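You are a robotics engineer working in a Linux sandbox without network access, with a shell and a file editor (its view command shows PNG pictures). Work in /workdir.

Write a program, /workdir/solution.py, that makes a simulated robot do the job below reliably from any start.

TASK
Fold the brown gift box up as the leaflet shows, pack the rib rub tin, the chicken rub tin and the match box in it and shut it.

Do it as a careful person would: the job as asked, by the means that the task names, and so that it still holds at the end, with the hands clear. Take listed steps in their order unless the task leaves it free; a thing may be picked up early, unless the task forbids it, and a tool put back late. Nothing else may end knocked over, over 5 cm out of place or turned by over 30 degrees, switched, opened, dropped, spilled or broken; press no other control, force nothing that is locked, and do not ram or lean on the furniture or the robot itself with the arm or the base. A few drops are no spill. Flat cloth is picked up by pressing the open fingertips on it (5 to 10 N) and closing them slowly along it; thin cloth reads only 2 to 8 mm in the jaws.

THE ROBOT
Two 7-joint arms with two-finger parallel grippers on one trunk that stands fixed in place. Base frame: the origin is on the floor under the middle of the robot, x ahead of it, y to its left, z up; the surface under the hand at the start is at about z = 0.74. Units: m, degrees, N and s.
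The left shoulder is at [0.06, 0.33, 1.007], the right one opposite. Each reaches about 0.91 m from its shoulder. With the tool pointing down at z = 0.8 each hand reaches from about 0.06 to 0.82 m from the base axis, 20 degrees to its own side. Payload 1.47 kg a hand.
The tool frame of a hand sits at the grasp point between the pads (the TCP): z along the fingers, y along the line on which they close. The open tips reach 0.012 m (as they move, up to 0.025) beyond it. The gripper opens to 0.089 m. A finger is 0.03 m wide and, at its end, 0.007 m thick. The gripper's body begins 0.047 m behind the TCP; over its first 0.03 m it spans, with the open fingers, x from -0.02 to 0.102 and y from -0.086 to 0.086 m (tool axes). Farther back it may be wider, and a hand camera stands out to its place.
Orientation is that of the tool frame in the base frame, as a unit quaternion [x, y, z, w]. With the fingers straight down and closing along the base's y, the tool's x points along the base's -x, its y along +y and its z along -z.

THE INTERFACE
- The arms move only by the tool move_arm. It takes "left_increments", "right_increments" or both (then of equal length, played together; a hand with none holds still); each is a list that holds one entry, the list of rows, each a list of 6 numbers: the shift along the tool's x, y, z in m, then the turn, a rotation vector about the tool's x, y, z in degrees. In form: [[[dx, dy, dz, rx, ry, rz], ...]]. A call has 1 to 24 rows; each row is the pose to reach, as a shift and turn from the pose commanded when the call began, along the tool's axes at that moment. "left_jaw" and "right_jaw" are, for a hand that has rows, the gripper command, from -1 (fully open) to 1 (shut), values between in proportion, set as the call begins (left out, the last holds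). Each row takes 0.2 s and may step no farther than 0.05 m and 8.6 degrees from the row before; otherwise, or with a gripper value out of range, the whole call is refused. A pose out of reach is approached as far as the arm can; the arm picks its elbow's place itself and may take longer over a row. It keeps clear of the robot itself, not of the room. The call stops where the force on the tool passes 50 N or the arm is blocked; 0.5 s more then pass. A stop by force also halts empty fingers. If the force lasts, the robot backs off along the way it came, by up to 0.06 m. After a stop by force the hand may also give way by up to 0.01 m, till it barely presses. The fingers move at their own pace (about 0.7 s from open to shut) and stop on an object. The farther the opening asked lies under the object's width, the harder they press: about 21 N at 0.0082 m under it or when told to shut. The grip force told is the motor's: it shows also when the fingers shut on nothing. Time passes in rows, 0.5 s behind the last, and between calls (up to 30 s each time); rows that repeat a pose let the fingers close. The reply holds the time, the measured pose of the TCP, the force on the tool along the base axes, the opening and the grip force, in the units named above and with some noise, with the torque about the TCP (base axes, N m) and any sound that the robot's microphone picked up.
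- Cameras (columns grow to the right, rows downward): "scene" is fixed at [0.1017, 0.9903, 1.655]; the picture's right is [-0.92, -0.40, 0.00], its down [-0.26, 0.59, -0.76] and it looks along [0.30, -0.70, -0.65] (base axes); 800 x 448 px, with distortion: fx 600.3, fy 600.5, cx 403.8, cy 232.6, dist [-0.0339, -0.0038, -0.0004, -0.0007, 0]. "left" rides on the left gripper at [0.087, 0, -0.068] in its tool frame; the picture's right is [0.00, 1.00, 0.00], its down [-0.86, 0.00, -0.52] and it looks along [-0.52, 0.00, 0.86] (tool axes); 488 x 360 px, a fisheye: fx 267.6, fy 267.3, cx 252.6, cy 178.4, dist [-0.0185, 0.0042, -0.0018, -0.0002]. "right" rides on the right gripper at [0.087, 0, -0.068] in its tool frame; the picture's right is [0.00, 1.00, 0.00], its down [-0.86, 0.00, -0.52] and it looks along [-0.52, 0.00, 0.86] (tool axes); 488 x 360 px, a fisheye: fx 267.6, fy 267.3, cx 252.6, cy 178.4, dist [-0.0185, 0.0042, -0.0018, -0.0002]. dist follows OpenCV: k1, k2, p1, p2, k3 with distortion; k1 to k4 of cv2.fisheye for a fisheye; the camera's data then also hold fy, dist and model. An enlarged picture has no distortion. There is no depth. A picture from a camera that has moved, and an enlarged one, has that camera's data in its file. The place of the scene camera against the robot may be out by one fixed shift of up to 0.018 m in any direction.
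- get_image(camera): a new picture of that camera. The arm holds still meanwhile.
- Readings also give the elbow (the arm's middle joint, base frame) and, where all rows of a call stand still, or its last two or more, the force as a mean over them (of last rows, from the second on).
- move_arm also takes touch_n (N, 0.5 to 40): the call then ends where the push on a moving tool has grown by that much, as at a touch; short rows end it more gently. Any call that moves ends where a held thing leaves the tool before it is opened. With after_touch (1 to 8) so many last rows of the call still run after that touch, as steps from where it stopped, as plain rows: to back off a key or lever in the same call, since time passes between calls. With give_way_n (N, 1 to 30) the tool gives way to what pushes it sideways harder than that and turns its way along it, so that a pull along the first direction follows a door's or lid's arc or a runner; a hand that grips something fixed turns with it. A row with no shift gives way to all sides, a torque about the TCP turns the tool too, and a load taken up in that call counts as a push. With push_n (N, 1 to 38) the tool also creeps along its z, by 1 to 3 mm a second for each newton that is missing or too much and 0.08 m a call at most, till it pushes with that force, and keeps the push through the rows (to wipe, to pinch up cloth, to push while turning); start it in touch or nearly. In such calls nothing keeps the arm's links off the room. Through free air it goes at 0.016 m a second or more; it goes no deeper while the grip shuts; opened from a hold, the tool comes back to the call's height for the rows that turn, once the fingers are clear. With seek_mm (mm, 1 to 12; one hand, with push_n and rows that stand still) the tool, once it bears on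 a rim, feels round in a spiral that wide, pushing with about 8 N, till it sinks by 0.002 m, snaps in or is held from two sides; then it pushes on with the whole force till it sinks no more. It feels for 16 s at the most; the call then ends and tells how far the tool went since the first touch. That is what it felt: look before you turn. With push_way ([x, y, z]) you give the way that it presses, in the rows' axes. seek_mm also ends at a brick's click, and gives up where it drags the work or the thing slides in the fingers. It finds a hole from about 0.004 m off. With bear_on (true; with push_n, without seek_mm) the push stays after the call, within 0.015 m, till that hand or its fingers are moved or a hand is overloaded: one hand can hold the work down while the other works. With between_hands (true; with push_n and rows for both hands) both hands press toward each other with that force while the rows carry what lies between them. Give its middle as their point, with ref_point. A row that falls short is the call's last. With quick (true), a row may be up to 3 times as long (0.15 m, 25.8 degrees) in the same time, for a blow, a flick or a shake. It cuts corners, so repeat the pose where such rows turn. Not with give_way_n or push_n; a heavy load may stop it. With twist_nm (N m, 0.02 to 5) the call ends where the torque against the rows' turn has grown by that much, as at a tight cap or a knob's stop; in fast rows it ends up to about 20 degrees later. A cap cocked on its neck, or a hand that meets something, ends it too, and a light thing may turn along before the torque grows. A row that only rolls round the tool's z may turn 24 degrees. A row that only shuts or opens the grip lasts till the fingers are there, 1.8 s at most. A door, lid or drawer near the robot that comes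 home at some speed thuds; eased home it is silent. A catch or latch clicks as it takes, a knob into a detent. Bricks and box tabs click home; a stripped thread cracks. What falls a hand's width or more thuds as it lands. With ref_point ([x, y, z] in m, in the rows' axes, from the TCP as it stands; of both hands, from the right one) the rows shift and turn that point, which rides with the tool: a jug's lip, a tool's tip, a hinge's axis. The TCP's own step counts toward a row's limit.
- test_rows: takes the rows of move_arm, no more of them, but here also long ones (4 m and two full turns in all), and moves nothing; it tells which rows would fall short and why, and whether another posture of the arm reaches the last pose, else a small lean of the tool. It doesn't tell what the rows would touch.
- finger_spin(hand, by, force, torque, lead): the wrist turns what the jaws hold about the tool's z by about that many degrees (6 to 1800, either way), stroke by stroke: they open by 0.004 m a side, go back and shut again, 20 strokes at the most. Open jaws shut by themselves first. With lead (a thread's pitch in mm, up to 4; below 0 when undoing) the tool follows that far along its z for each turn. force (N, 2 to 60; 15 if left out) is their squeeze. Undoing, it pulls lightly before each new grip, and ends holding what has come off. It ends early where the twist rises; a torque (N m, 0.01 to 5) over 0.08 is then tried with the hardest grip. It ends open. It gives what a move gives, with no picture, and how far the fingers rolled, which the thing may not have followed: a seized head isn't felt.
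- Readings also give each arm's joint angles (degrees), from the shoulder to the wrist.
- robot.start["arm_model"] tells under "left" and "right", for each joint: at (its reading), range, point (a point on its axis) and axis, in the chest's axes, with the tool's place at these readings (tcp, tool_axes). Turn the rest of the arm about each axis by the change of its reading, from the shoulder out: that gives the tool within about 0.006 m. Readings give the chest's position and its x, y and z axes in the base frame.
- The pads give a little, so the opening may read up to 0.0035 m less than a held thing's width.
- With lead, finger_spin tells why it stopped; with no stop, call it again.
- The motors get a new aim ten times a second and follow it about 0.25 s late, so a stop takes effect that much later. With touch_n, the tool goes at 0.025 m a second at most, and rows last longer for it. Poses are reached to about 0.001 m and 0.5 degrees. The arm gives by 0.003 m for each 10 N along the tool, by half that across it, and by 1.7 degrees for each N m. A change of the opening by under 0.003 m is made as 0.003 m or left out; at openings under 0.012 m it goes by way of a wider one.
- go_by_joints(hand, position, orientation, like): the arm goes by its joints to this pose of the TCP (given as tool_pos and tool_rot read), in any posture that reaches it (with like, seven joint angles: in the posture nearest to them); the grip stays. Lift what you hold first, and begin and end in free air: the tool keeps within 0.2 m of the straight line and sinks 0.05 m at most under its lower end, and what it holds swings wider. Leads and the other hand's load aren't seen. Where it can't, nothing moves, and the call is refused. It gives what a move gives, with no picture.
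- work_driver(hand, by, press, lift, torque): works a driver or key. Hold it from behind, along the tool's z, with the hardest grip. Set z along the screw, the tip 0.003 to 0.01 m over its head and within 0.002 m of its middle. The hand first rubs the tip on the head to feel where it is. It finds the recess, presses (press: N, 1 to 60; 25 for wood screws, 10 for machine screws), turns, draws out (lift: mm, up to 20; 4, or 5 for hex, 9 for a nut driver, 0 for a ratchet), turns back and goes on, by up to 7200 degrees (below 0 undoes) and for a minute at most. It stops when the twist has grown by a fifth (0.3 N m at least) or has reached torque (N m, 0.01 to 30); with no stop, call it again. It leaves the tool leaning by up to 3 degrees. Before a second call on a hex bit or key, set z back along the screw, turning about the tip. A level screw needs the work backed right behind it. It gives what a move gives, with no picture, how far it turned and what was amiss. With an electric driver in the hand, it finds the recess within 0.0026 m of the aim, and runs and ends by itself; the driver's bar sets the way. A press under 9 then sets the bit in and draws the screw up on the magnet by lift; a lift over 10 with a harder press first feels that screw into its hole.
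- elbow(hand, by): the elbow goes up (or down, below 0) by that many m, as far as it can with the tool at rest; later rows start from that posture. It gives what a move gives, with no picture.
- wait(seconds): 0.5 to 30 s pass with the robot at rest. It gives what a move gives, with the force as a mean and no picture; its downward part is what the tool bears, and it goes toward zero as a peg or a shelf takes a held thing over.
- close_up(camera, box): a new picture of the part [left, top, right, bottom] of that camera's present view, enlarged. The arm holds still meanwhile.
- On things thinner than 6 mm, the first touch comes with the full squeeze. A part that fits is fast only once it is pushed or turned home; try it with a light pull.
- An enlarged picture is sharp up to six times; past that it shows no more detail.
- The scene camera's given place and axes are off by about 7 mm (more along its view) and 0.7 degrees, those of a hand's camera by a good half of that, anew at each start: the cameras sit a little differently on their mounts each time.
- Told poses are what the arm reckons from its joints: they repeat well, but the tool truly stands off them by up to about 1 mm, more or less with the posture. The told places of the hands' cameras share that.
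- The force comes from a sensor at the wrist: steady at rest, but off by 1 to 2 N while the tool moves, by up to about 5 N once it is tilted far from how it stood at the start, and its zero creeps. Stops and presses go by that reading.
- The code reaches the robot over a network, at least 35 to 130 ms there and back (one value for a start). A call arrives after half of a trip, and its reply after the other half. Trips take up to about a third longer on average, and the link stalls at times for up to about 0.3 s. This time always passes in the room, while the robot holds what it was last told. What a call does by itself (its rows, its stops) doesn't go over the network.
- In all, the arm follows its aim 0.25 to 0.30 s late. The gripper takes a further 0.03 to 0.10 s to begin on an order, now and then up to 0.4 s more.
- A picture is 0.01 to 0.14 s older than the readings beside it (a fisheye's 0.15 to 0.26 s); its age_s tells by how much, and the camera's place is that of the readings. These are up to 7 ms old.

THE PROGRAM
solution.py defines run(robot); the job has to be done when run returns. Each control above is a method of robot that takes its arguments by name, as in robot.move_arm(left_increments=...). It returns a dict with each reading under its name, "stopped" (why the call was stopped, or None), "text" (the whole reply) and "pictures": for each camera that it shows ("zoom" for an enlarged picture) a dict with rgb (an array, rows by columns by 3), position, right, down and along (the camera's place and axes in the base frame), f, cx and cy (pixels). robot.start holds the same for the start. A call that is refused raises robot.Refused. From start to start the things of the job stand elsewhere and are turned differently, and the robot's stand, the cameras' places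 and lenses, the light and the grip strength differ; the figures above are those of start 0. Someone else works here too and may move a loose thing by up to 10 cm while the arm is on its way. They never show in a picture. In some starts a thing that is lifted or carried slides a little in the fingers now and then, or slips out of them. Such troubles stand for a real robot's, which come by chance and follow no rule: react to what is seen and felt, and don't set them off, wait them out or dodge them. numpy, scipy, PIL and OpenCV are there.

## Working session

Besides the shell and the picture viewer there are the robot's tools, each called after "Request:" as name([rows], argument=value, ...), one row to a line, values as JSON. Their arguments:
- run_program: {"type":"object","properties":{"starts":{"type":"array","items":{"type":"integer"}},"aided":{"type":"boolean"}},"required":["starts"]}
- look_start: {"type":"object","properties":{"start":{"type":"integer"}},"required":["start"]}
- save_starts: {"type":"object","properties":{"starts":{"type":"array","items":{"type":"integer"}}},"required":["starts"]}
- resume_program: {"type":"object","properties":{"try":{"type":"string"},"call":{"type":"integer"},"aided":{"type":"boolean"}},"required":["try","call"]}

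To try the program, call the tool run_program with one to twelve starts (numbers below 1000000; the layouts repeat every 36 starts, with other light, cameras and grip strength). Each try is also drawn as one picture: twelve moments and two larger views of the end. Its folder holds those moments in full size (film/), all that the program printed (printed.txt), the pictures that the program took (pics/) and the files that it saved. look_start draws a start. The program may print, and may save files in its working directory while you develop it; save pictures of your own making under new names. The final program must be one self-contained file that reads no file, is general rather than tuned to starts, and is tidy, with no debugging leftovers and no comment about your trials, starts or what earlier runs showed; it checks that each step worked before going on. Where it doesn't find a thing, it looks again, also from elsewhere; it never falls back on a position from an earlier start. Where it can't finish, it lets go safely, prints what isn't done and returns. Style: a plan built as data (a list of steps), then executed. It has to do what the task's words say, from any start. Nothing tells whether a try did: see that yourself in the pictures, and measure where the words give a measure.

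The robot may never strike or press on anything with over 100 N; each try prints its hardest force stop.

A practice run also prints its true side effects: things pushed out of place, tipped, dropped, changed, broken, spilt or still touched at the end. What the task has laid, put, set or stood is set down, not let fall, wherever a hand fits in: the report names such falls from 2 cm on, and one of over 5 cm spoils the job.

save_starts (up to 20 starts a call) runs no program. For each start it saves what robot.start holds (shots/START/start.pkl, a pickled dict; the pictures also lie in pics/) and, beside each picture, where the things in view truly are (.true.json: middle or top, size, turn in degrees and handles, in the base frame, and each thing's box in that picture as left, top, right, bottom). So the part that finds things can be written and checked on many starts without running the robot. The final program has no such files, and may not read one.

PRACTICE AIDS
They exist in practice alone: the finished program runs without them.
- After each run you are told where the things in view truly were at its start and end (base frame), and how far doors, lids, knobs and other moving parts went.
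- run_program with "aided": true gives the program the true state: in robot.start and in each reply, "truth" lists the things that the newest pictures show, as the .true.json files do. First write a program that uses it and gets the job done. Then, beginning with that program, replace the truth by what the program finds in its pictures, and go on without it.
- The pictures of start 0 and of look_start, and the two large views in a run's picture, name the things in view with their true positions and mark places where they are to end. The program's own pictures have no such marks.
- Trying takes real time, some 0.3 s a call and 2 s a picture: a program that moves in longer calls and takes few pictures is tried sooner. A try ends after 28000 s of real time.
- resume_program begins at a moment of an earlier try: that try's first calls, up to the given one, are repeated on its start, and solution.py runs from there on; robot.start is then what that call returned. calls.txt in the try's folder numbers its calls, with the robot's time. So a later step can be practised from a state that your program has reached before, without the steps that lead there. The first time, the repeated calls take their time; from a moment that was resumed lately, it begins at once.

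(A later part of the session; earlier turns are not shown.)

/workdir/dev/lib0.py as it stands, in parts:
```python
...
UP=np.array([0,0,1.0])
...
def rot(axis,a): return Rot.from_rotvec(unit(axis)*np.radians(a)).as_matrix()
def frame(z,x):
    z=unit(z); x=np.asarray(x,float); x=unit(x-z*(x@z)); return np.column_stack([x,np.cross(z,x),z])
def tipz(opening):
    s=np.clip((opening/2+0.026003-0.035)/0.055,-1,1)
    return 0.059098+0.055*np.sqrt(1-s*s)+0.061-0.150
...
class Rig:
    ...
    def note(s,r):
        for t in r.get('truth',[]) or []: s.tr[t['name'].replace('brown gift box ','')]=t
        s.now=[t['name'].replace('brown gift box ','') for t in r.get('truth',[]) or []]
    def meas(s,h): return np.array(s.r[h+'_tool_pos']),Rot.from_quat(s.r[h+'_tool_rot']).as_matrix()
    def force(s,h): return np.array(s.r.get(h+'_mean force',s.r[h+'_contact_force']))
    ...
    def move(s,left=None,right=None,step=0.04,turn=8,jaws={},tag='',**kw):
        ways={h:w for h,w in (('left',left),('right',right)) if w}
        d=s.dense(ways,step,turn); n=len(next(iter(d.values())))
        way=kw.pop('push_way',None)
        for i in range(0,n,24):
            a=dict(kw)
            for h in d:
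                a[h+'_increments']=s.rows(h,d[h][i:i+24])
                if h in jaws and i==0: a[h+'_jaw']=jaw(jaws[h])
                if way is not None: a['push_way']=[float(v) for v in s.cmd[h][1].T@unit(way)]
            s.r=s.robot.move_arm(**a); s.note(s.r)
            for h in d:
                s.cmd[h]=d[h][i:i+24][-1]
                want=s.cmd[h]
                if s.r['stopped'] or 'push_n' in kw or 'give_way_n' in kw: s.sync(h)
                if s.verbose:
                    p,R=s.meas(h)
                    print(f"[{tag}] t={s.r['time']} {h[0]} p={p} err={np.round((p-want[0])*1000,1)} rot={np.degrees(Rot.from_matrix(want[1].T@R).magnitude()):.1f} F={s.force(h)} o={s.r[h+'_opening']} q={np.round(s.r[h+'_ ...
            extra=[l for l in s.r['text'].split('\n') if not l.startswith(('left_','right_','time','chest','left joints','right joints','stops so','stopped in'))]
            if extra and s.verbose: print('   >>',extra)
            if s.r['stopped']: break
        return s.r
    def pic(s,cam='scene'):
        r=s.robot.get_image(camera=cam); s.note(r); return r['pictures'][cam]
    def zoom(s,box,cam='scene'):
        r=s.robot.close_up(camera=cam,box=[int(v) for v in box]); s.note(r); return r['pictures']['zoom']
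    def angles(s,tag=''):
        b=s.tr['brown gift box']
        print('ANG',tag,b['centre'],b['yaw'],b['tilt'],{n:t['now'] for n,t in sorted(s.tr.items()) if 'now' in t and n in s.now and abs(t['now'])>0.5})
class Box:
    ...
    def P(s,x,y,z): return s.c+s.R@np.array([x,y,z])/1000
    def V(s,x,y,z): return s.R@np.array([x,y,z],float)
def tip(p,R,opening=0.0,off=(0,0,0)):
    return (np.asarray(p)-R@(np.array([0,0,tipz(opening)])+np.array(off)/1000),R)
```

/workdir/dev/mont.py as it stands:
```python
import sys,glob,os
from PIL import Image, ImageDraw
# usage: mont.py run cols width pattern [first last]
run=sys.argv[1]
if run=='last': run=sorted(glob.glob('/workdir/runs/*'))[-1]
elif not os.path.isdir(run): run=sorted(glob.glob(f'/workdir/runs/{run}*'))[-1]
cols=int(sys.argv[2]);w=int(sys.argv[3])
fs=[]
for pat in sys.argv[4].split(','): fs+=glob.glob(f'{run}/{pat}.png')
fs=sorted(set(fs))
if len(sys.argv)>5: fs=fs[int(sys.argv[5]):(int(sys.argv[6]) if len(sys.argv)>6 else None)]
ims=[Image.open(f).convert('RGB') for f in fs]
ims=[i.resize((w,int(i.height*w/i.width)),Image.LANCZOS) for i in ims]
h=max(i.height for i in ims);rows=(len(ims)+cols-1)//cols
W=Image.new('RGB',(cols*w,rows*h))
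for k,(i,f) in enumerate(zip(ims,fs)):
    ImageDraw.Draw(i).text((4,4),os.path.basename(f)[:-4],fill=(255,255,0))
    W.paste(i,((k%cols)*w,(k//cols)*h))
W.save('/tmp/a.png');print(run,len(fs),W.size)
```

Request:
resume_program(try="runs/004_start12", call=12, aided=true)

```text
start 12: the program ran to its end; ended at 53 s after 14 calls; force stops 1, the hardest at 50 N; side effects: rub box is still touched; picture: runs/005_start12/film.png
truly, at the start (base frame, m): brown gift box middle [0.487, -0.042, 0.741], turned -94.0 degrees; rib rub tin middle [0.479, -0.463, 0.748], turned 100.0 degrees; brown gift box inside top [0.491, -0.043, 0.743], turned -94.0 degrees; chicken rub tin middle [0.592, -0.363, 0.748], turned 80.0 degrees; match box middle [0.486, 0.392, 0.748], turned 79.0 degrees; brown gift box left outer wall middle [0.498, 0.102, 0.741], turned to 0.0 degrees (shut 90.0, open 0.0); brown gift box left front ear middle [0.396, 0.1, 0.741], turned to -0.0 degrees (shut 90.0, open 0.0); brown gift box left wall top middle [0.501, 0.142, 0.741], turned to 0.0 degrees (shut 90.0, open 0.0); brown gift box left inner wall middle [0.504, 0.181, 0.741], turned to 0.0 degrees (shut 90.0, open 0.0); brown gift box left back ear middle [0.599, 0.084, 0.741], turned to 0.0 degrees (shut 90.0, open 0.0); brown gift box front wall middle [0.384, -0.034, 0.741], turned to 0.0 degrees (shut 90.0, open 0.0); brown gift box back wall middle [0.59, -0.05, 0.741], turned to -0.0 degrees (shut 90.0, open 0.0); brown gift box right inner wall middle [0.47, -0.266, 0.741], turned to 0.0 degrees (shut 90.0, open 0.0); brown gift box right front ear middle [0.375, -0.169, 0.741], turned to -0.0 degrees (shut 90.0, open 0.0); brown gift box left lid wing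 middle [0.701, 0.066, 0.741], turned to 0.0 degrees (shut 90.0, open 0.0); brown gift box right wall top middle [0.473, -0.227, 0.741], turned to 0.0 degrees (shut 90.0, open 0.0)
truly, at the end (base frame, m): brown gift box middle [0.489, -0.044, 0.741], turned -94.0 degrees; rib rub tin middle [0.479, -0.463, 0.748], turned 100.0 degrees; brown gift box inside top [0.493, -0.044, 0.743], turned -94.0 degrees; chicken rub tin middle [0.592, -0.363, 0.748], turned 80.0 degrees; match box middle [0.486, 0.392, 0.748], turned 79.0 degrees; brown gift box left outer wall middle [0.5, 0.101, 0.741], turned to 0.0 degrees (shut 90.0, open 0.0); brown gift box left back ear middle [0.6, 0.083, 0.742], turned to 0.0 degrees (shut 90.0, open 0.0); brown gift box back wall middle [0.591, -0.052, 0.741], turned to 0.0 degrees (shut 90.0, open 0.0); brown gift box front wall middle [0.386, -0.036, 0.741], turned to 0.0 degrees (shut 90.0, open 0.0); brown gift box right front ear middle [0.377, -0.171, 0.742], turned to 0.0 degrees (shut 90.0, open 0.0); brown gift box left wall top middle [0.503, 0.141, 0.741], turned to -0.0 degrees (shut 90.0, open 0.0); brown gift box left front ear middle [0.398, 0.099, 0.741], turned to 0.0 degrees (shut 90.0, open 0.0); brown gift box left inner wall middle [0.506, 0.18, 0.741], turned to 0.0 degrees (shut 90.0, open 0.0); brown gift box left lid wing middle [0.703, 0.065, 0.742], turned to 0.0 degrees (shut 90.0, open 0.0); brown gift box lid middle [0.692, -0.06, 0.741], turned to -0.0 degrees (shut 90.0, open 0.0); brown gift box right outer wall middle [0.477, -0.188, 0.741], turned to -0.0 degrees (shut 90.0, open 0.0)
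truly, parts that move: brown gift box left outer wall turns from 90 (shut) to 0 (open) degrees: 0 at the start, 0 to 0 on the way, 0 at the end; brown gift box left front ear turns from 90 (shut) to 0 (open) degrees: -0 at the start, -0 to -0 on the way, 0 at the end; brown gift box left wall top turns from 90 (shut) to 0 (open) degrees: 0 at the start, 0 to 0 on the way, -0 at the end; brown gift box left inner wall turns from 90 (shut) to 0 (open) degrees: 0 at the start, 0 to 0 on the way, 0 at the end; brown gift box left back ear turns from 90 (shut) to 0 (open) degrees: 0 at the start, 0 to 0 on the way, 0 at the end; brown gift box front wall turns from 90 (shut) to 0 (open) degrees: 0 at the start, 0 to 0 on the way, 0 at the end; brown gift box back wall turns from 90 (shut) to 0 (open) degrees: -0 at the start, -0 to -0 on the way, 0 at the end; brown gift box right inner wall turns from 90 (shut) to 0 (open) degrees: 0 at the start, 0 to 0 on the way, 0 at the end
[near] t=27.0 r p=[ 0.3723 -0.0934  0.7961] err=[-0.5  0.1  0.4] rot=0.2 F=[-0.1  0.   0.1] o=0.0 q=[ 10   4  27 145  -4  31 134] 
[pre] t=28.6 r p=[ 0.3832 -0.0942  0.7959] err=[10.4 -0.7  0.2] rot=0.2 F=[ 0.25 -0.04  0.11] o=0.0 q=[ 10   6  26 143  -5  32 134] 
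ANG edge [0.489, -0.044, 0.741] -94.0 0 {}
[arc3] t=30.3 r p=[ 0.3933 -0.0956  0.8   ] err=[10.  -1.4  0.3] rot=0.4 F=[ 0.1 -0.1  0.1] o=0.0 q=[  9   6  25 142  -5  33 133] 
ANG 3 [0.489, -0.044, 0.741] -94.0 0 {}
[arc10] t=32.0 r p=[ 0.4054 -0.096   0.8088] err=[11.1 -0.3 -0. ] rot=0.2 F=[0.2 0.1 0.2] o=0.0 q=[  9   7  25 139  -5  35 132] 
ANG 10 [0.489, -0.044, 0.741] -94.0 0 {}
[arc25] t=33.6 r p=[ 0.4216 -0.0971  0.8269] err=[10.5 -0.7 -0. ] rot=0.1 F=[ 0.  -0.3 -0.1] o=0.0 q=[  8   6  25 136  -4  39 130] 
ANG 25 [0.489, -0.044, 0.741] -94.0 0 {}
[arc45] t=35.3 r p=[ 0.4461 -0.0988  0.8475] err=[10.  -0.7 -0.2] rot=0.2 F=[0.  0.2 0. ] o=0.0 q=[  7   7  24 131  -4  43 128] 
ANG 45 [0.489, -0.044, 0.741] -94.0 0 {}
ANG zoom [0.489, -0.044, 0.741] -94.0 0 {}
[push] t=38.0 r p=[ 0.3867 -0.0971  0.8144] err=[-0.4 -0.1  0. ] rot=0.4 F=[-0.21 -0.04 -0.01] o=0.0 q=[ 10   3  26 142  -3  35 132] 
ANG -90 [0.489, -0.044, 0.741] -94.0 0 {}
[push] t=39.4 r p=[ 0.4051 -0.0977  0.8144] err=[0.1 0.6 0. ] rot=0.4 F=[-0.15 -0.37  0.04] o=0.0 q=[  9   6  25 139  -4  36 131] 
ANG -72 [0.489, -0.044, 0.741] -94.0 0 {}
ANG zoom [0.489, -0.044, 0.741] -94.0 0 {}
[back] t=41.0 r p=[ 0.3251 -0.0927  0.8148] err=[-0.1 -0.   0.4] rot=0.5 F=[-0.1  0.   0.5] o=0.0 q=[ 14  -6  29 151   4  34 133] 
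ANG back [0.489, -0.044, 0.741] -94.0 0 {}
ANG wait [0.489, -0.044, 0.741] -94.0 0 {}
ANG wait [0.489, -0.044, 0.741] -94.0 0 {}
ANG zoom [0.489, -0.044, 0.741] -94.0 0 {}
```

```bash
cd /workdir; d=$(ls -d runs/* | tail -1); cat $d/printed.txt
```

```text
[near] t=27.0 r p=[ 0.3723 -0.0934  0.7961] err=[-0.5  0.1  0.4] rot=0.2 F=[-0.1  0.   0.1] o=0.0 q=[ 10   4  27 145  -4  31 134] 
[pre] t=28.6 r p=[ 0.3832 -0.0942  0.7959] err=[10.4 -0.7  0.2] rot=0.2 F=[ 0.25 -0.04  0.11] o=0.0 q=[ 10   6  26 143  -5  32 134] 
ANG edge [0.489, -0.044, 0.741] -94.0 0 {}
[arc3] t=30.3 r p=[ 0.3933 -0.0956  0.8   ] err=[10.  -1.4  0.3] rot=0.4 F=[ 0.1 -0.1  0.1] o=0.0 q=[  9   6  25 142  -5  33 133] 
ANG 3 [0.489, -0.044, 0.741] -94.0 0 {}
[arc10] t=32.0 r p=[ 0.4054 -0.096   0.8088] err=[11.1 -0.3 -0. ] rot=0.2 F=[0.2 0.1 0.2] o=0.0 q=[  9   7  25 139  -5  35 132] 
ANG 10 [0.489, -0.044, 0.741] -94.0 0 {}
[arc25] t=33.6 r p=[ 0.4216 -0.0971  0.8269] err=[10.5 -0.7 -0. ] rot=0.1 F=[ 0.  -0.3 -0.1] o=0.0 q=[  8   6  25 136  -4  39 130] 
ANG 25 [0.489, -0.044, 0.741] -94.0 0 {}
[arc45] t=35.3 r p=[ 0.4461 -0.0988  0.8475] err=[10.  -0.7 -0.2] rot=0.2 F=[0.  0.2 0. ] o=0.0 q=[  7   7  24 131  -4  43 128] 
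ANG 45 [0.489, -0.044, 0.741] -94.0 0 {}
ANG zoom [0.489, -0.044, 0.741] -94.0 0 {}
[push] t=38.0 r p=[ 0.3867 -0.0971  0.8144] err=[-0.4 -0.1  0. ] rot=0.4 F=[-0.21 -0.04 -0.01] o=0.0 q=[ 10   3  26 142  -3  35 132] 
ANG -90 [0.489, -0.044, 0.741] -94.0 0 {}
[push] t=39.4 r p=[ 0.4051 -0.0977  0.8144] err=[0.1 0.6 0. ] rot=0.4 F=[-0.15 -0.37  0.04] o=0.0 q=[  9   6  25 139  -4  36 131] 
ANG -72 [0.489, -0.044, 0.741] -94.0 0 {}
ANG zoom [0.489, -0.044, 0.741] -94.0 0 {}
[back] t=41.0 r p=[ 0.3251 -0.0927  0.8148] err=[-0.1 -0.   0.4] rot=0.5 F=[-0.1  0.   0.5] o=0.0 q=[ 14  -6  29 151   4  34 133] 
ANG back [0.489, -0.044, 0.741] -94.0 0 {}
ANG wait [0.489, -0.044, 0.741] -94.0 0 {}
ANG wait [0.489, -0.044, 0.741] -94.0 0 {}
ANG zoom [0.489, -0.044, 0.741] -94.0 0 {}
```

Request:
resume_program(try="runs/004_start12", call=9, aided=true)

```text
start 12: the program ran to its end; ended at 47 s after 14 calls; force stops 1, the hardest at 50 N; side effects: rub box is still touched; picture: runs/006_start12/film.png
truly, at the start (base frame, m): brown gift box middle [0.487, -0.042, 0.741], turned -94.0 degrees; rib rub tin middle [0.479, -0.463, 0.748], turned 100.0 degrees; brown gift box inside top [0.491, -0.043, 0.743], turned -94.0 degrees; chicken rub tin middle [0.592, -0.363, 0.748], turned 80.0 degrees; match box middle [0.486, 0.392, 0.748], turned 79.0 degrees; brown gift box left outer wall middle [0.498, 0.102, 0.741], turned to 0.0 degrees (shut 90.0, open 0.0); brown gift box left front ear middle [0.396, 0.1, 0.741], turned to -0.0 degrees (shut 90.0, open 0.0); brown gift box left wall top middle [0.501, 0.142, 0.741], turned to 0.0 degrees (shut 90.0, open 0.0); brown gift box left inner wall middle [0.504, 0.181, 0.741], turned to 0.0 degrees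 (shut 90.0, open 0.0); brown gift box left back ear middle [0.599, 0.084, 0.741], turned to 0.0 degrees (shut 90.0, open 0.0); brown gift box front wall middle [0.384, -0.034, 0.741], turned to 0.0 degrees (shut 90.0, open 0.0); brown gift box back wall middle [0.59, -0.05, 0.741], turned to -0.0 degrees (shut 90.0, open 0.0); brown gift box right inner wall middle [0.47, -0.266, 0.741], turned to 0.0 degrees (shut 90.0, open 0.0); brown gift box right front ear middle [0.375, -0.169, 0.741], turned to -0.0 degrees (shut 90.0, open 0.0); brown gift box left lid wing middle [0.701, 0.066, 0.741], turned to 0.0 degrees (shut 90.0, open 0.0); brown gift box right wall top middle [0.473, -0.227, 0.741], turned to 0.0 degrees (shut 90.0, open 0.0)
truly, at the end (base frame, m): brown gift box middle [0.489, -0.044, 0.741], turned -94.0 degrees; rib rub tin middle [0.479, -0.463, 0.748], turned 100.0 degrees; brown gift box inside top [0.493, -0.044, 0.743], turned -94.0 degrees; chicken rub tin middle [0.592, -0.363, 0.748], turned 80.0 degrees; match box middle [0.486, 0.392, 0.748], turned 79.0 degrees; brown gift box left outer wall middle [0.5, 0.101, 0.742], turned to 0.0 degrees (shut 90.0, open 0.0); brown gift box left back ear middle [0.6, 0.083, 0.742], turned to 0.0 degrees (shut 90.0, open 0.0); brown gift box back wall middle [0.591, -0.052, 0.741], turned to 0.0 degrees (shut 90.0, open 0.0); brown gift box front wall middle [0.386, -0.036, 0.741], turned to 0.0 degrees (shut 90.0, open 0.0); brown gift box right front ear middle [0.377, -0.171, 0.742], turned to 0.0 degrees (shut 90.0, open 0.0); brown gift box left wall top middle [0.503, 0.141, 0.742], turned to -0.0 degrees (shut 90.0, open 0.0); brown gift box left front ear middle [0.397, 0.099, 0.741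], turned to 0.0 degrees (shut 90.0, open 0.0); brown gift box left inner wall middle [0.506, 0.18, 0.742], turned to -0.0 degrees (shut 90.0, open 0.0); brown gift box left lid wing middle [0.703, 0.065, 0.742], turned to 0.0 degrees (shut 90.0, open 0.0); brown gift box lid middle [0.693, -0.059, 0.741], turned to -0.0 degrees (shut 90.0, open 0.0); brown gift box right outer wall middle [0.478, -0.188, 0.741], turned to 0.0 degrees (shut 90.0, open 0.0)
truly, parts that move: brown gift box left outer wall turns from 90 (shut) to 0 (open) degrees: 0 at the start, 0 to 0 on the way, 0 at the end; brown gift box left front ear turns from 90 (shut) to 0 (open) degrees: -0 at the start, -0 to -0 on the way, 0 at the end; brown gift box left wall top turns from 90 (shut) to 0 (open) degrees: 0 at the start, 0 to 0 on the way, -0 at the end; brown gift box left inner wall turns from 90 (shut) to 0 (open) degrees: 0 at the start, 0 to 0 on the way, -0 at the end; brown gift box left back ear turns from 90 (shut) to 0 (open) degrees: 0 at the start, 0 to 0 on the way, 0 at the end; brown gift box front wall turns from 90 (shut) to 0 (open) degrees: 0 at the start, 0 to 0 on the way, 0 at the end; brown gift box back wall turns from 90 (shut) to 0 (open) degrees: -0 at the start, -0 to -0 on the way, 0 at the end; brown gift box right inner wall turns from 90 (shut) to 0 (open) degrees: 0 at the start, 0 to 0 on the way, 0 at the end
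[near] t=22.0 r p=[ 0.3352 -0.0905  0.7658] err=[ 0.8 -0.3  0.2] rot=0.2 F=[-0.1  0.1  0.3] o=0.0 q=[ 12   6  28 151  -7  24 140] 
[pre] t=23.7 r p=[ 0.3421 -0.0906  0.7668] err=[ 7.7 -0.4  1.2] rot=0.2 F=[-1.5   0.09  3.08] o=0.0004 q=[ 12   7  27 150  -7  25 139] 
ANG edge [0.489, -0.044, 0.742] -94.0 0 {}
[arc3] t=25.5 r p=[ 0.3486 -0.0915  0.7687] err=[ 6.2 -0.9 -1. ] rot=0.3 F=[ 0.5 -0.2  0.2] o=0.0 q=[ 12   7  27 149  -8  25 139] 
ANG 3 [0.489, -0.044, 0.741] -94.0 0 {}
[arc10] t=27.1 r p=[ 0.3605 -0.0927  0.7776] err=[11.  -1.2  0.1] rot=0.2 F=[0.1 0.1 0.1] o=0.0 q=[ 11   6  27 147  -6  28 137] 
ANG 10 [0.489, -0.044, 0.741] -94.0 0 {}
[arc25] t=28.8 r p=[ 0.3767 -0.0935  0.7956] err=[10.5 -0.4 -0.1] rot=0.2 F=[-0.1  0.   0. ] o=0.0 q=[ 10   5  26 144  -4  32 134] 
ANG 25 [0.489, -0.044, 0.741] -94.0 0 {}
[arc45] t=30.5 r p=[ 0.401  -0.0953  0.8168] err=[ 9.8 -0.8  0.4] rot=0.3 F=[ 0.1 -0.2  0.4] o=0.0 q=[  9   5  26 140  -4  36 131] 
ANG 45 [0.489, -0.044, 0.741] -94.0 0 {}
ANG zoom [0.489, -0.044, 0.741] -94.0 0 {}
[push] t=32.1 r p=[ 0.3864 -0.097   0.8145] err=[0.3 0.  0.1] rot=0.2 F=[0.11 0.03 0.09] o=0.0 q=[  9   3  26 142  -2  35 131] 
ANG -90 [0.489, -0.044, 0.741] -94.0 0 {}
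[push] t=33.6 r p=[ 0.4041 -0.0989  0.8141] err=[ 0.1 -0.6 -0.3] rot=0.2 F=[ 0.32 -0.34 -0.17] o=0.0 q=[  9   5  25 140  -4  36 131] 
ANG -72 [0.489, -0.044, 0.741] -94.0 0 {}
ANG zoom [0.489, -0.044, 0.741] -94.0 0 {}
[back] t=35.2 r p=[ 0.3241 -0.0932  0.8146] err=[-0.1 -0.5  0.2] rot=0.1 F=[-0.1  0.5  0. ] o=0.0 q=[ 13  -6  29 152   5  34 132] 
ANG back [0.489, -0.044, 0.741] -94.0 0 {}
ANG wait [0.489, -0.044, 0.741] -94.0 0 {}
ANG wait [0.489, -0.044, 0.741] -94.0 0 {}
ANG zoom [0.489, -0.044, 0.741] -94.0 0 {}
```

```bash
cd /workdir; d=$(ls -d runs/* | tail -1); cat $d/printed.txt | sed 's/q=\[[^]]*\]//'
```

```text
[near] t=22.0 r p=[ 0.3352 -0.0905  0.7658] err=[ 0.8 -0.3  0.2] rot=0.2 F=[-0.1  0.1  0.3] o=0.0  
[pre] t=23.7 r p=[ 0.3421 -0.0906  0.7668] err=[ 7.7 -0.4  1.2] rot=0.2 F=[-1.5   0.09  3.08] o=0.0004  
ANG edge [0.489, -0.044, 0.742] -94.0 0 {}
[arc3] t=25.5 r p=[ 0.3486 -0.0915  0.7687] err=[ 6.2 -0.9 -1. ] rot=0.3 F=[ 0.5 -0.2  0.2] o=0.0  
ANG 3 [0.489, -0.044, 0.741] -94.0 0 {}
[arc10] t=27.1 r p=[ 0.3605 -0.0927  0.7776] err=[11.  -1.2  0.1] rot=0.2 F=[0.1 0.1 0.1] o=0.0  
ANG 10 [0.489, -0.044, 0.741] -94.0 0 {}
[arc25] t=28.8 r p=[ 0.3767 -0.0935  0.7956] err=[10.5 -0.4 -0.1] rot=0.2 F=[-0.1  0.   0. ] o=0.0  
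ANG 25 [0.489, -0.044, 0.741] -94.0 0 {}
[arc45] t=30.5 r p=[ 0.401  -0.0953  0.8168] err=[ 9.8 -0.8  0.4] rot=0.3 F=[ 0.1 -0.2  0.4] o=0.0  
ANG 45 [0.489, -0.044, 0.741] -94.0 0 {}
ANG zoom [0.489, -0.044, 0.741] -94.0 0 {}
[push] t=32.1 r p=[ 0.3864 -0.097   0.8145] err=[0.3 0.  0.1] rot=0.2 F=[0.11 0.03 0.09] o=0.0  
ANG -90 [0.489, -0.044, 0.741] -94.0 0 {}
[push] t=33.6 r p=[ 0.4041 -0.0989  0.8141] err=[ 0.1 -0.6 -0.3] rot=0.2 F=[ 0.32 -0.34 -0.17] o=0.0  
ANG -72 [0.489, -0.044, 0.741] -94.0 0 {}
ANG zoom [0.489, -0.044, 0.741] -94.0 0 {}
[back] t=35.2 r p=[ 0.3241 -0.0932  0.8146] err=[-0.1 -0.5  0.2] rot=0.1 F=[-0.1  0.5  0. ] o=0.0  
ANG back [0.489, -0.044, 0.741] -94.0 0 {}
ANG wait [0.489, -0.044, 0.741] -94.0 0 {}
ANG wait [0.489, -0.044, 0.741] -94.0 0 {}
ANG zoom [0.489, -0.044, 0.741] -94.0 0 {}
```

```bash
cd /workdir; cat > dev/e3.py <<'EOF'
def run(robot):
    g=Rig(robot); g.verbose=False
    d=lambda az: frame([0,0,-1],[np.cos(np.radians(az)),np.sin(np.radians(az)),0])
    pl=g.cmd['left'][0]; pr=g.cmd['right'][0]
    g.move(left=[(pl,d(270)),(pl,d(360)),(pl,d(80))],right=[(pr,d(180))],jaws={'left':0.0889},tag='turn')
    # left camera looks horizontally toward -Y
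    a=np.arctan2(0.518,0.855)
    RL=frame([0,-np.cos(a),np.sin(a)],[0,0,1])
    RL=frame([0,-np.cos(0.0),-0.0],[0,0,1])
    pL=np.array([0.45,0.10,0.93])
    g.verbose=True
    g.move(left=[(pL,RL)],tag='L')
    cam=pL+RL@np.array([0.087,0,-0.068]); al=RL@np.array([-0.518,0,0.855])
    for az,o in ((180,0.03),(90,0.03),(180,0.0889),(180,0.0)):
        tgt=np.array([0.45,-0.10,cam[2]-0.015])
        g.move(right=[(tgt+[0,-0.08,0],d(az)),(tgt,d(az))]+[(tgt,d(az))]*3,jaws={'right':o},tag='R')
        c=g.pic('left')
        v=tgt-c['position']; x,y,z=v@c['right'],v@c['down'],v@c['along']; r=np.hypot(x,y); th=np.arctan2(r,z)
        u,w=c['cx']+c['f']*th*x/r,c['cy']+c['f']*th*y/r
        g.zoom([u-70,max(w-70,0),u+70,w+50],'left')
EOF
cat dev/lib0.py dev/e3.py > solution.py
```

```text
(no output)
```

Request:
run_program(starts=[12])

```text
start 12: the program ran to its end; ended at 27 s after 15 calls; force stops 0; side effects: none; picture: runs/007_start12/film.png
truly, at the start (base frame, m): brown gift box middle [0.487, -0.042, 0.741], turned -94.0 degrees; rib rub tin middle [0.479, -0.463, 0.748], turned 100.0 degrees; brown gift box inside top [0.491, -0.043, 0.743], turned -94.0 degrees; chicken rub tin middle [0.592, -0.363, 0.748], turned 80.0 degrees; match box middle [0.486, 0.392, 0.748], turned 79.0 degrees; brown gift box left outer wall middle [0.498, 0.102, 0.741], turned to 0.0 degrees (shut 90.0, open 0.0); brown gift box left front ear middle [0.396, 0.1, 0.741], turned to -0.0 degrees (shut 90.0, open 0.0); brown gift box left wall top middle [0.501, 0.142, 0.741], turned to 0.0 degrees (shut 90.0, open 0.0); brown gift box left inner wall middle [0.504, 0.181, 0.741], turned to 0.0 degrees (shut 90.0, open 0.0); brown gift box left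 back ear middle [0.599, 0.084, 0.741], turned to 0.0 degrees (shut 90.0, open 0.0); brown gift box front wall middle [0.384, -0.034, 0.741], turned to 0.0 degrees (shut 90.0, open 0.0); brown gift box back wall middle [0.59, -0.05, 0.741], turned to -0.0 degrees (shut 90.0, open 0.0); brown gift box right inner wall middle [0.47, -0.266, 0.741], turned to 0.0 degrees (shut 90.0, open 0.0); brown gift box right front ear middle [0.375, -0.169, 0.741], turned to -0.0 degrees (shut 90.0, open 0.0); brown gift box left lid wing middle [0.701, 0.066, 0.741], turned to 0.0 degrees (shut 90.0, open 0.0); brown gift box right wall top middle [0.473, -0.227, 0.741], turned to 0.0 degrees (shut 90.0, open 0.0)
truly, at the end (base frame, m): brown gift box middle [0.487, -0.042, 0.741], turned -94.0 degrees; rib rub tin middle [0.479, -0.463, 0.748], turned 100.0 degrees; brown gift box inside top [0.491, -0.043, 0.743], turned -94.0 degrees; chicken rub tin middle [0.592, -0.363, 0.748], turned 80.0 degrees; match box middle [0.486, 0.392, 0.748], turned 79.0 degrees; brown gift box left outer wall middle [0.498, 0.102, 0.741], turned to 0.0 degrees (shut 90.0, open 0.0); brown gift box left front ear middle [0.396, 0.1, 0.741], turned to -0.0 degrees (shut 90.0, open 0.0); brown gift box left wall top middle [0.501, 0.142, 0.741], turned to 0.0 degrees (shut 90.0, open 0.0); brown gift box left inner wall middle [0.504, 0.181, 0.741], turned to 0.0 degrees (shut 90.0, open 0.0); brown gift box left back ear middle [0.599, 0.084, 0.741], turned to 0.0 degrees (shut 90.0, open 0.0); brown gift box front wall middle [0.384, -0.034, 0.741], turned to 0.0 degrees (shut 90.0, open 0.0); brown gift box right outer wall middle [0.476, -0.187, 0.741], turned to -0.0 degrees (shut 90.0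, open 0.0); brown gift box back wall middle [0.59, -0.05, 0.741], turned to -0.0 degrees (shut 90.0, open 0.0); brown gift box right front ear middle [0.375, -0.169, 0.741], turned to -0.0 degrees (shut 90.0, open 0.0); brown gift box right wall top middle [0.473, -0.227, 0.741], turned to 0.0 degrees (shut 90.0, open 0.0); brown gift box right back ear middle [0.578, -0.185, 0.741], turned to 0.0 degrees (shut 90.0, open 0.0)
truly, parts that move: brown gift box left outer wall turns from 90 (shut) to 0 (open) degrees: 0 at the start, 0 to 0 on the way, 0 at the end; brown gift box left front ear turns from 90 (shut) to 0 (open) degrees: -0 at the start, -0 to -0 on the way, -0 at the end; brown gift box left wall top turns from 90 (shut) to 0 (open) degrees: 0 at the start, 0 to 0 on the way, 0 at the end; brown gift box left inner wall turns from 90 (shut) to 0 (open) degrees: 0 at the start, 0 to 0 on the way, 0 at the end; brown gift box left back ear turns from 90 (shut) to 0 (open) degrees: 0 at the start, 0 to 0 on the way, 0 at the end; brown gift box front wall turns from 90 (shut) to 0 (open) degrees: 0 at the start, 0 to 0 on the way, 0 at the end; brown gift box back wall turns from 90 (shut) to 0 (open) degrees: -0 at the start, -0 to -0 on the way, -0 at the end; brown gift box right inner wall turns from 90 (shut) to 0 (open) degrees: 0 at the start, 0 to 0 on the way, 0 at the end
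[L] t=13.2 l p=[0.4494 0.1008 0.9297] err=[-0.6  0.8 -0.3] rot=0.1 F=[-1.3 -1.7 -0.2] o=0.0888 q=[ -1  47  -2 119 -92 -92  14] 
[R] t=15.6 r p=[ 0.4497 -0.0994  1.0021] err=[-0.3  0.6  0.1] rot=0.1 F=[0.06 0.47 0.11] o=0.0296 q=[  98  -10  -64  116  -10   69 -141] 
[R] t=20.0 r p=[ 0.4499 -0.0995  1.0016] err=[-0.1  0.5 -0.4] rot=0.2 F=[0.05 0.32 0.14] o=0.0296 q=[ 78  -6 -46 116  -5  68 -56] 
[R] t=24.4 r p=[ 0.4503 -0.0997  1.0022] err=[0.3 0.3 0.2] rot=0.2 F=[0.41 0.16 0.  ] o=0.0888 q=[  98  -10  -63  116  -10   69 -142] 
[R] t=26.7 r p=[ 0.4499 -0.0995  1.0019] err=[-0.1  0.5 -0.1] rot=0.2 F=[0.12 0.61 0.22] o=0.0 q=[  99  -11  -64  116  -10   69 -141]
```

```bash
cd /workdir; d=$(ls -d runs/* | tail -1); cat $d/printed.txt; python3 dev/mont.py last 2 800 'pics/*zoom'
```

```text
[L] t=13.2 l p=[0.4494 0.1008 0.9297] err=[-0.6  0.8 -0.3] rot=0.1 F=[-1.3 -1.7 -0.2] o=0.0888 q=[ -1  47  -2 119 -92 -92  14] 
[R] t=15.6 r p=[ 0.4497 -0.0994  1.0021] err=[-0.3  0.6  0.1] rot=0.1 F=[0.06 0.47 0.11] o=0.0296 q=[  98  -10  -64  116  -10   69 -141] 
[R] t=20.0 r p=[ 0.4499 -0.0995  1.0016] err=[-0.1  0.5 -0.4] rot=0.2 F=[0.05 0.32 0.14] o=0.0296 q=[ 78  -6 -46 116  -5  68 -56] 
[R] t=24.4 r p=[ 0.4503 -0.0997  1.0022] err=[0.3 0.3 0.2] rot=0.2 F=[0.41 0.16 0.  ] o=0.0888 q=[  98  -10  -63  116  -10   69 -142] 
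[R] t=26.7 r p=[ 0.4499 -0.0995  1.0019] err=[-0.1  0.5 -0.1] rot=0.2 F=[0.12 0.61 0.22] o=0.0 q=[  99  -11  -64  116  -10   69 -141] 
/workdir/runs/007_start12 4 (1600, 1600)
```

View /tmp/a.png

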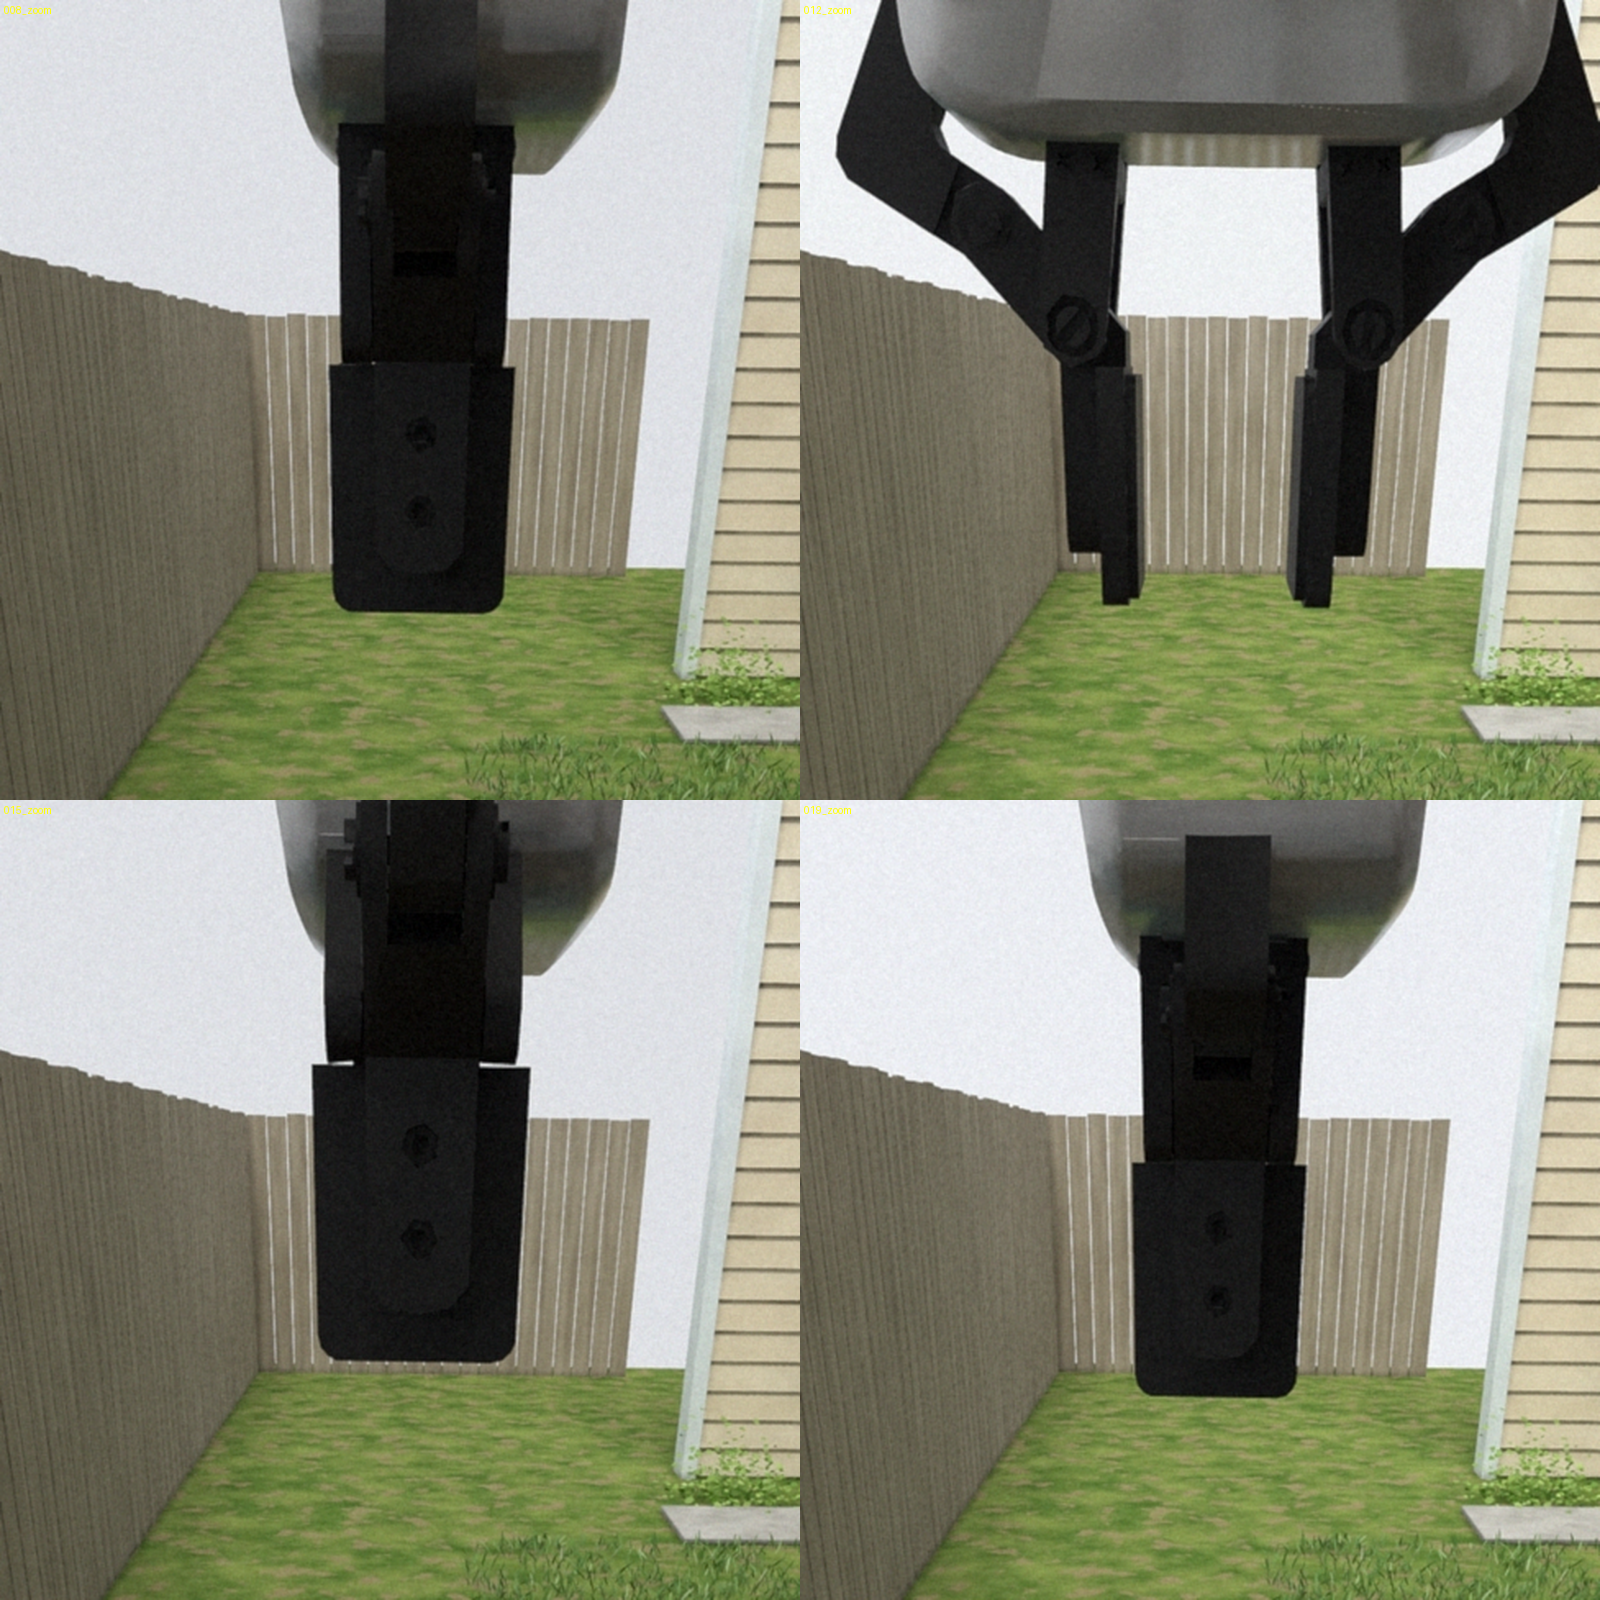

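```bash
cd /workdir; python3 - <<'EOF'
s=open('/workdir/dev/lib0.py').read()
s=s.replace(""" q={np.round(s.r[h+'_joint angles']).astype(int)} {(s.r['stopped'] or '')[:85]}")""",""" {np.round(s.r[h+'_joint angles']).astype(int) if s.verbose==2 else ''}{(s.r['stopped'] or '')[28:75]}")""")
s=s.replace("""print(f"[{tag}] t={s.r['time']} {h[0]} p={p} err""","""print(f"[{tag}] {h[0]} p={np.round(p*1000,1)} err""")
s=s.replace(""" rot={np.degrees(Rot.from_matrix(want[1].T@R).magnitude()):.1f} F={s.force(h)} o={s.r[h+'_opening']}""",""" F={np.round(s.force(h),1)}""")
open('/workdir/dev/lib0.py','w').write(s)
EOF
cat > dev/e4.py <<'EOF'
def run(robot):
    g=Rig(robot); t=g.tr['brown gift box']; B=Box(t['centre'],t['yaw'])
    Z=[200,130,560,350]
    O=0.0889
    R0=frame(B.V(0,0,-1),B.V(1,0,0))
    RR=rot(B.V(1,0,0),4)@R0
    sg=np.sign(RR[:,1]@B.V(0,-1,0)); off=(0,sg*O*500,0)
    T=lambda p,R=RR: tip(p,R,O,off)
    g.move(right=[T(B.P(60,-146,40))]*2,jaws={'right':O},tag='open')
    g.move(right=[T(B.P(60,-146,5))],tag='down')
    g.move(right=[g.cmd['right']]*8,push_n=3,push_way=-UP,tag='table')
    p,R=g.meas('right'); print('tip',p+R@(np.array([0,sg*O/2,tipz(O)])))
    g.move(right=[(p+UP*0.0003,RR)]*2,tag='up')
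    g.move(right=[g.cmd['right']]*10,push_n=5,push_way=B.V(0,1,0),tag='pre')
    p,R=g.meas('right'); print('tip',B.R.T@(p+R@(np.array([0,sg*O/2,tipz(O)]))-B.c))
    g.angles('edge')
    p0=g.cmd['right'][0]
    arc=lambda a:(p0+B.V(0,0.073*(1-np.cos(np.radians(a))),0.073*np.sin(np.radians(a))),RR)
    last=0
    for a1 in (3,10,25,45):
        p0=g.cmd['right'][0]-(arc(last)[0]-p0)
        g.move(right=[arc(a) for a in np.linspace(last,a1,6)[1:]],push_n=5,push_way=B.V(0,1,0),tag=f'arc{a1}')
        g.angles(a1); last=a1
    g.zoom(Z); g.angles('zoom')
    for y in (-90,-72):
        g.move(right=[T(B.P(60,y,50))]*3,step=0.01,tag='push'); g.angles(y)
    g.zoom(Z); g.angles('zoom')
    g.move(right=[T(B.P(60,-140,50))],step=0.02,tag='back'); g.angles('back')
    for k in range(2):
        g.r=robot.wait(seconds=5); g.note(g.r); g.angles('wait')
    g.zoom(Z); g.angles('zoom')
EOF
cat dev/lib0.py dev/e4.py > solution.py
```

```text
(no output)
```

Request:
resume_program(try="runs/004_start12", call=6, aided=true)

```text
start 12: the program ran to its end; ended at 48 s after 17 calls; force stops 0; side effects: rub box is still touched; picture: runs/008_start12/film.png
truly, at the start (base frame, m): brown gift box middle [0.487, -0.042, 0.741], turned -94.0 degrees; rib rub tin middle [0.479, -0.463, 0.748], turned 100.0 degrees; brown gift box inside top [0.491, -0.043, 0.743], turned -94.0 degrees; chicken rub tin middle [0.592, -0.363, 0.748], turned 80.0 degrees; match box middle [0.486, 0.392, 0.748], turned 79.0 degrees; brown gift box left outer wall middle [0.498, 0.102, 0.741], turned to 0.0 degrees (shut 90.0, open 0.0); brown gift box left front ear middle [0.396, 0.1, 0.741], turned to -0.0 degrees (shut 90.0, open 0.0); brown gift box left wall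 top middle [0.501, 0.142, 0.741], turned to 0.0 degrees (shut 90.0, open 0.0); brown gift box left inner wall middle [0.504, 0.181, 0.741], turned to 0.0 degrees (shut 90.0, open 0.0); brown gift box left back ear middle [0.599, 0.084, 0.741], turned to 0.0 degrees (shut 90.0, open 0.0); brown gift box front wall middle [0.384, -0.034, 0.741], turned to 0.0 degrees (shut 90.0, open 0.0); brown gift box back wall middle [0.59, -0.05, 0.741], turned to -0.0 degrees (shut 90.0, open 0.0); brown gift box right inner wall middle [0.47, -0.266, 0.741], turned to 0.0 degrees (shut 90.0, open 0.0); brown gift box right front ear middle [0.375, -0.169, 0.741], turned to -0.0 degrees (shut 90.0, open 0.0); brown gift box left lid wing middle [0.701, 0.066, 0.741], turned to 0.0 degrees (shut 90.0, open 0.0); brown gift box right wall top middle [0.473, -0.227, 0.741], turned to 0.0 degrees (shut 90.0, open 0.0)
truly, at the end (base frame, m): brown gift box middle [0.49, -0.046, 0.741], turned -93.0 degrees; rib rub tin middle [0.479, -0.463, 0.748], turned 100.0 degrees; brown gift box inside top [0.494, -0.046, 0.743], turned -93.0 degrees; chicken rub tin middle [0.592, -0.363, 0.748], turned 80.0 degrees; match box middle [0.486, 0.392, 0.748], turned 79.0 degrees; brown gift box front wall middle [0.388, -0.039, 0.742], turned to 0.7 degrees (shut 90.0, open 0.0); brown gift box left outer wall middle [0.499, 0.099, 0.741], turned to 0.0 degrees (shut 90.0, open 0.0); brown gift box left back ear middle [0.6, 0.083, 0.742], turned to 0.0 degrees (shut 90.0, open 0.0); brown gift box right front ear middle [0.381, -0.174, 0.742], turned to 0.0 degrees (shut 90.0, open 0.0); brown gift box back wall middle [0.593, -0.052, 0.741], turned to 0.0 degrees (shut 90.0, open 0.0);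 brown gift box left wall top middle [0.502, 0.139, 0.742], turned to -0.0 degrees (shut 90.0, open 0.0); brown gift box right outer wall middle [0.481, -0.19, 0.742], turned to 0.0 degrees (shut 90.0, open 0.0); brown gift box left front ear middle [0.397, 0.095, 0.742], turned to 0.0 degrees (shut 90.0, open 0.0); brown gift box left inner wall middle [0.504, 0.178, 0.742], turned to -0.0 degrees (shut 90.0, open 0.0); brown gift box right wall top middle [0.479, -0.23, 0.742], turned to -0.0 degrees (shut 90.0, open 0.0); brown gift box left lid wing middle [0.703, 0.066, 0.742], turned to 0.0 degrees (shut 90.0, open 0.0)
truly, parts that move: brown gift box left outer wall turns from 90 (shut) to 0 (open) degrees: 0 at the start, 0 to 0 on the way, 0 at the end; brown gift box left front ear turns from 90 (shut) to 0 (open) degrees: -0 at the start, -0 to -0 on the way, 0 at the end; brown gift box left wall top turns from 90 (shut) to 0 (open) degrees: 0 at the start, 0 to 0 on the way, -0 at the end; brown gift box left inner wall turns from 90 (shut) to 0 (open) degrees: 0 at the start, 0 to 0 on the way, -0 at the end; brown gift box left back ear turns from 90 (shut) to 0 (open) degrees: 0 at the start, 0 to 0 on the way, 0 at the end; brown gift box front wall turns from 90 (shut) to 0 (open) degrees: 0 at the start, 0 to 0.7 on the way, 0.7 at the end; brown gift box back wall turns from 90 (shut) to 0 (open) degrees: -0 at the start, -0 to -0 on the way, 0 at the end; brown gift box right inner wall turns from 90 (shut) to 0 (open) degrees: 0 at the start, 0 to 0 on the way, 0 at the end
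[open] r p=[381.9 -97.3 795.8] err=[ 0.3 -0.6  0.6] F=[0.5 0.2 0.2] 
[down] r p=[382.7 -97.3 760.3] err=[ 1.1 -0.6  0.1] F=[ 0.3 -0.1  0.2] 
[table] r p=[382.2 -97.3 755.7] err=[ 0.6 -0.6 -4.5] F=[-0.1 -0.5  1.8] 
tip [ 0.3388 -0.094   0.7406]
[up] r p=[382.2 -97.1 755.9] err=[ 0.   0.2 -0.1] F=[-1.  -0.8  3.6] 
[pre] r p=[387.9 -97.5 755.5] err=[ 5.7 -0.2 -0.5] F=[-2.4  0.3  4.3] 
tip [ 0.0603 -0.1396  0.0004]
ANG edge [0.488, -0.044, 0.741] -94.0 0 {}
[arc3] r p=[390.  -98.9 756.6] err=[ 1.6 -1.3 -1.4] F=[-3.1 -1.5 -0.4] 
ANG 3 [0.49, -0.045, 0.741] -94.0 0 {'front wall': 0.6}
[arc10] r p=[397.6 -98.1 768.1] err=[6.1 0.6 2.6] F=[ 0.3 -0.5  0.3] 
ANG 10 [0.49, -0.045, 0.741] -93.0 0 {'front wall': 0.7}
[arc25] r p=[412.7 -99.3 785.8] err=[ 9.4 -0.9 -0.4] F=[ 0.  -0.2 -0.2] 
ANG 25 [0.49, -0.045, 0.741] -93.0 0 {'front wall': 0.7}
[arc45] r p=[ 438.6 -102.   806.6] err=[11.4 -1.7 -0. ] F=[0.1 0.3 0.2] 
ANG 45 [0.49, -0.045, 0.741] -93.0 0 {'front wall': 0.7}
ANG zoom [0.49, -0.045, 0.741] -93.0 0 {'front wall': 0.7}
[push] r p=[ 437.2 -100.1  805.5] err=[-0.2  0.5  0.3] F=[ 0.1  0.2 -0.2] 
ANG -90 [0.49, -0.045, 0.741] -93.0 0 {'front wall': 0.7}
[push] r p=[ 455.3 -101.7  805.7] err=[-0.1  0.2  0.5] F=[0.2 0.  0. ] 
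ANG -72 [0.49, -0.045, 0.741] -93.0 0 {'front wall': 0.7}
ANG zoom [0.49, -0.045, 0.741] -93.0 0 {'front wall': 0.7}
[back] r p=[387.8 -96.7 805.4] err=[0.3 0.4 0.2] F=[ 0.1 -0.3  0.1] 
ANG back [0.49, -0.045, 0.741] -93.0 0 {'front wall': 0.7}
ANG wait [0.49, -0.046, 0.741] -93.0 0 {'front wall': 0.7}
ANG wait [0.49, -0.046, 0.741] -93.0 0 {'front wall': 0.7}
ANG zoom [0.49, -0.046, 0.741] -93.0 0 {'front wall': 0.7}
```

```bash
cd /workdir; cat > dev/e5.py <<'EOF'
def run(robot):
    g=Rig(robot); t=g.tr['brown gift box']; B=Box(t['centre'],-94.3)
    O=0.0889
    d=lambda az: frame([0,0,-1],[np.cos(np.radians(az)),np.sin(np.radians(az)),0])
    pl=g.cmd['left'][0]; pr=g.cmd['right'][0]
    g.verbose=False
    g.move(left=[(pl,d(270)),(pl,d(360))],right=[(pr,d(90)),(pr,d(0)),(pr,d(-90))],tag='turn')
    RL=frame(B.V(0,-0.4,-1),B.V(0,1,0))
    g.move(left=[tip(B.P(-20,50,40),RL,O),tip(B.P(-20,50,8),RL,O)],tag='over')
    g.verbose=True
    g.move(left=[g.cmd['left']]*8,push_n=20,push_way=-UP,bear_on=True,tag='hold')
    R0=frame(B.V(0,0,-1),B.V(1,0,0))
    RR=rot(B.V(1,0,0),3)@R0
    sg=np.sign(RR[:,1]@B.V(0,-1,0)); off=(0,sg*O*500,0)
    T=lambda p,R=RR: tip(p,R,O,off)
    g.move(right=[T(B.P(30,-146,40)),T(B.P(30,-146,4))],tag='down')
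    g.move(right=[g.cmd['right']]*8,push_n=3,push_way=-UP,tag='table')
    def st(tag):
        p,R=g.meas('right'); q=B.R.T@(p+R@(np.array([0,sg*O/2,tipz(O)]))-B.c)*1000
        b=g.tr['brown gift box']
        print(tag,np.round(q,1),np.round(B.R.T@g.force('right'),1),g.tr['front wall']['now'],b['centre'][:2]); return q
    q=st('table'); g.verbose=False
    g.pic('right')
    z=q[2]
    for y in (-143,-141,-140,-139.5,-139,-138.5,-138):
        g.move(right=[T(B.P(30,y,z+0.2))]*3); st(y)
        if (B.R.T@g.force('right'))[1]<-3: break
    for a in (1,2,3,4,6,8,12,16,22,30):
        g.move(right=[T(B.P(30,y+73*(1-np.cos(np.radians(a))),z+0.2+73*np.sin(np.radians(a))))]*3); st(a)
    g.zoom([200,130,560,350])
EOF
cat dev/lib0.py dev/e5.py > solution.py
```

```text
(no output)
```

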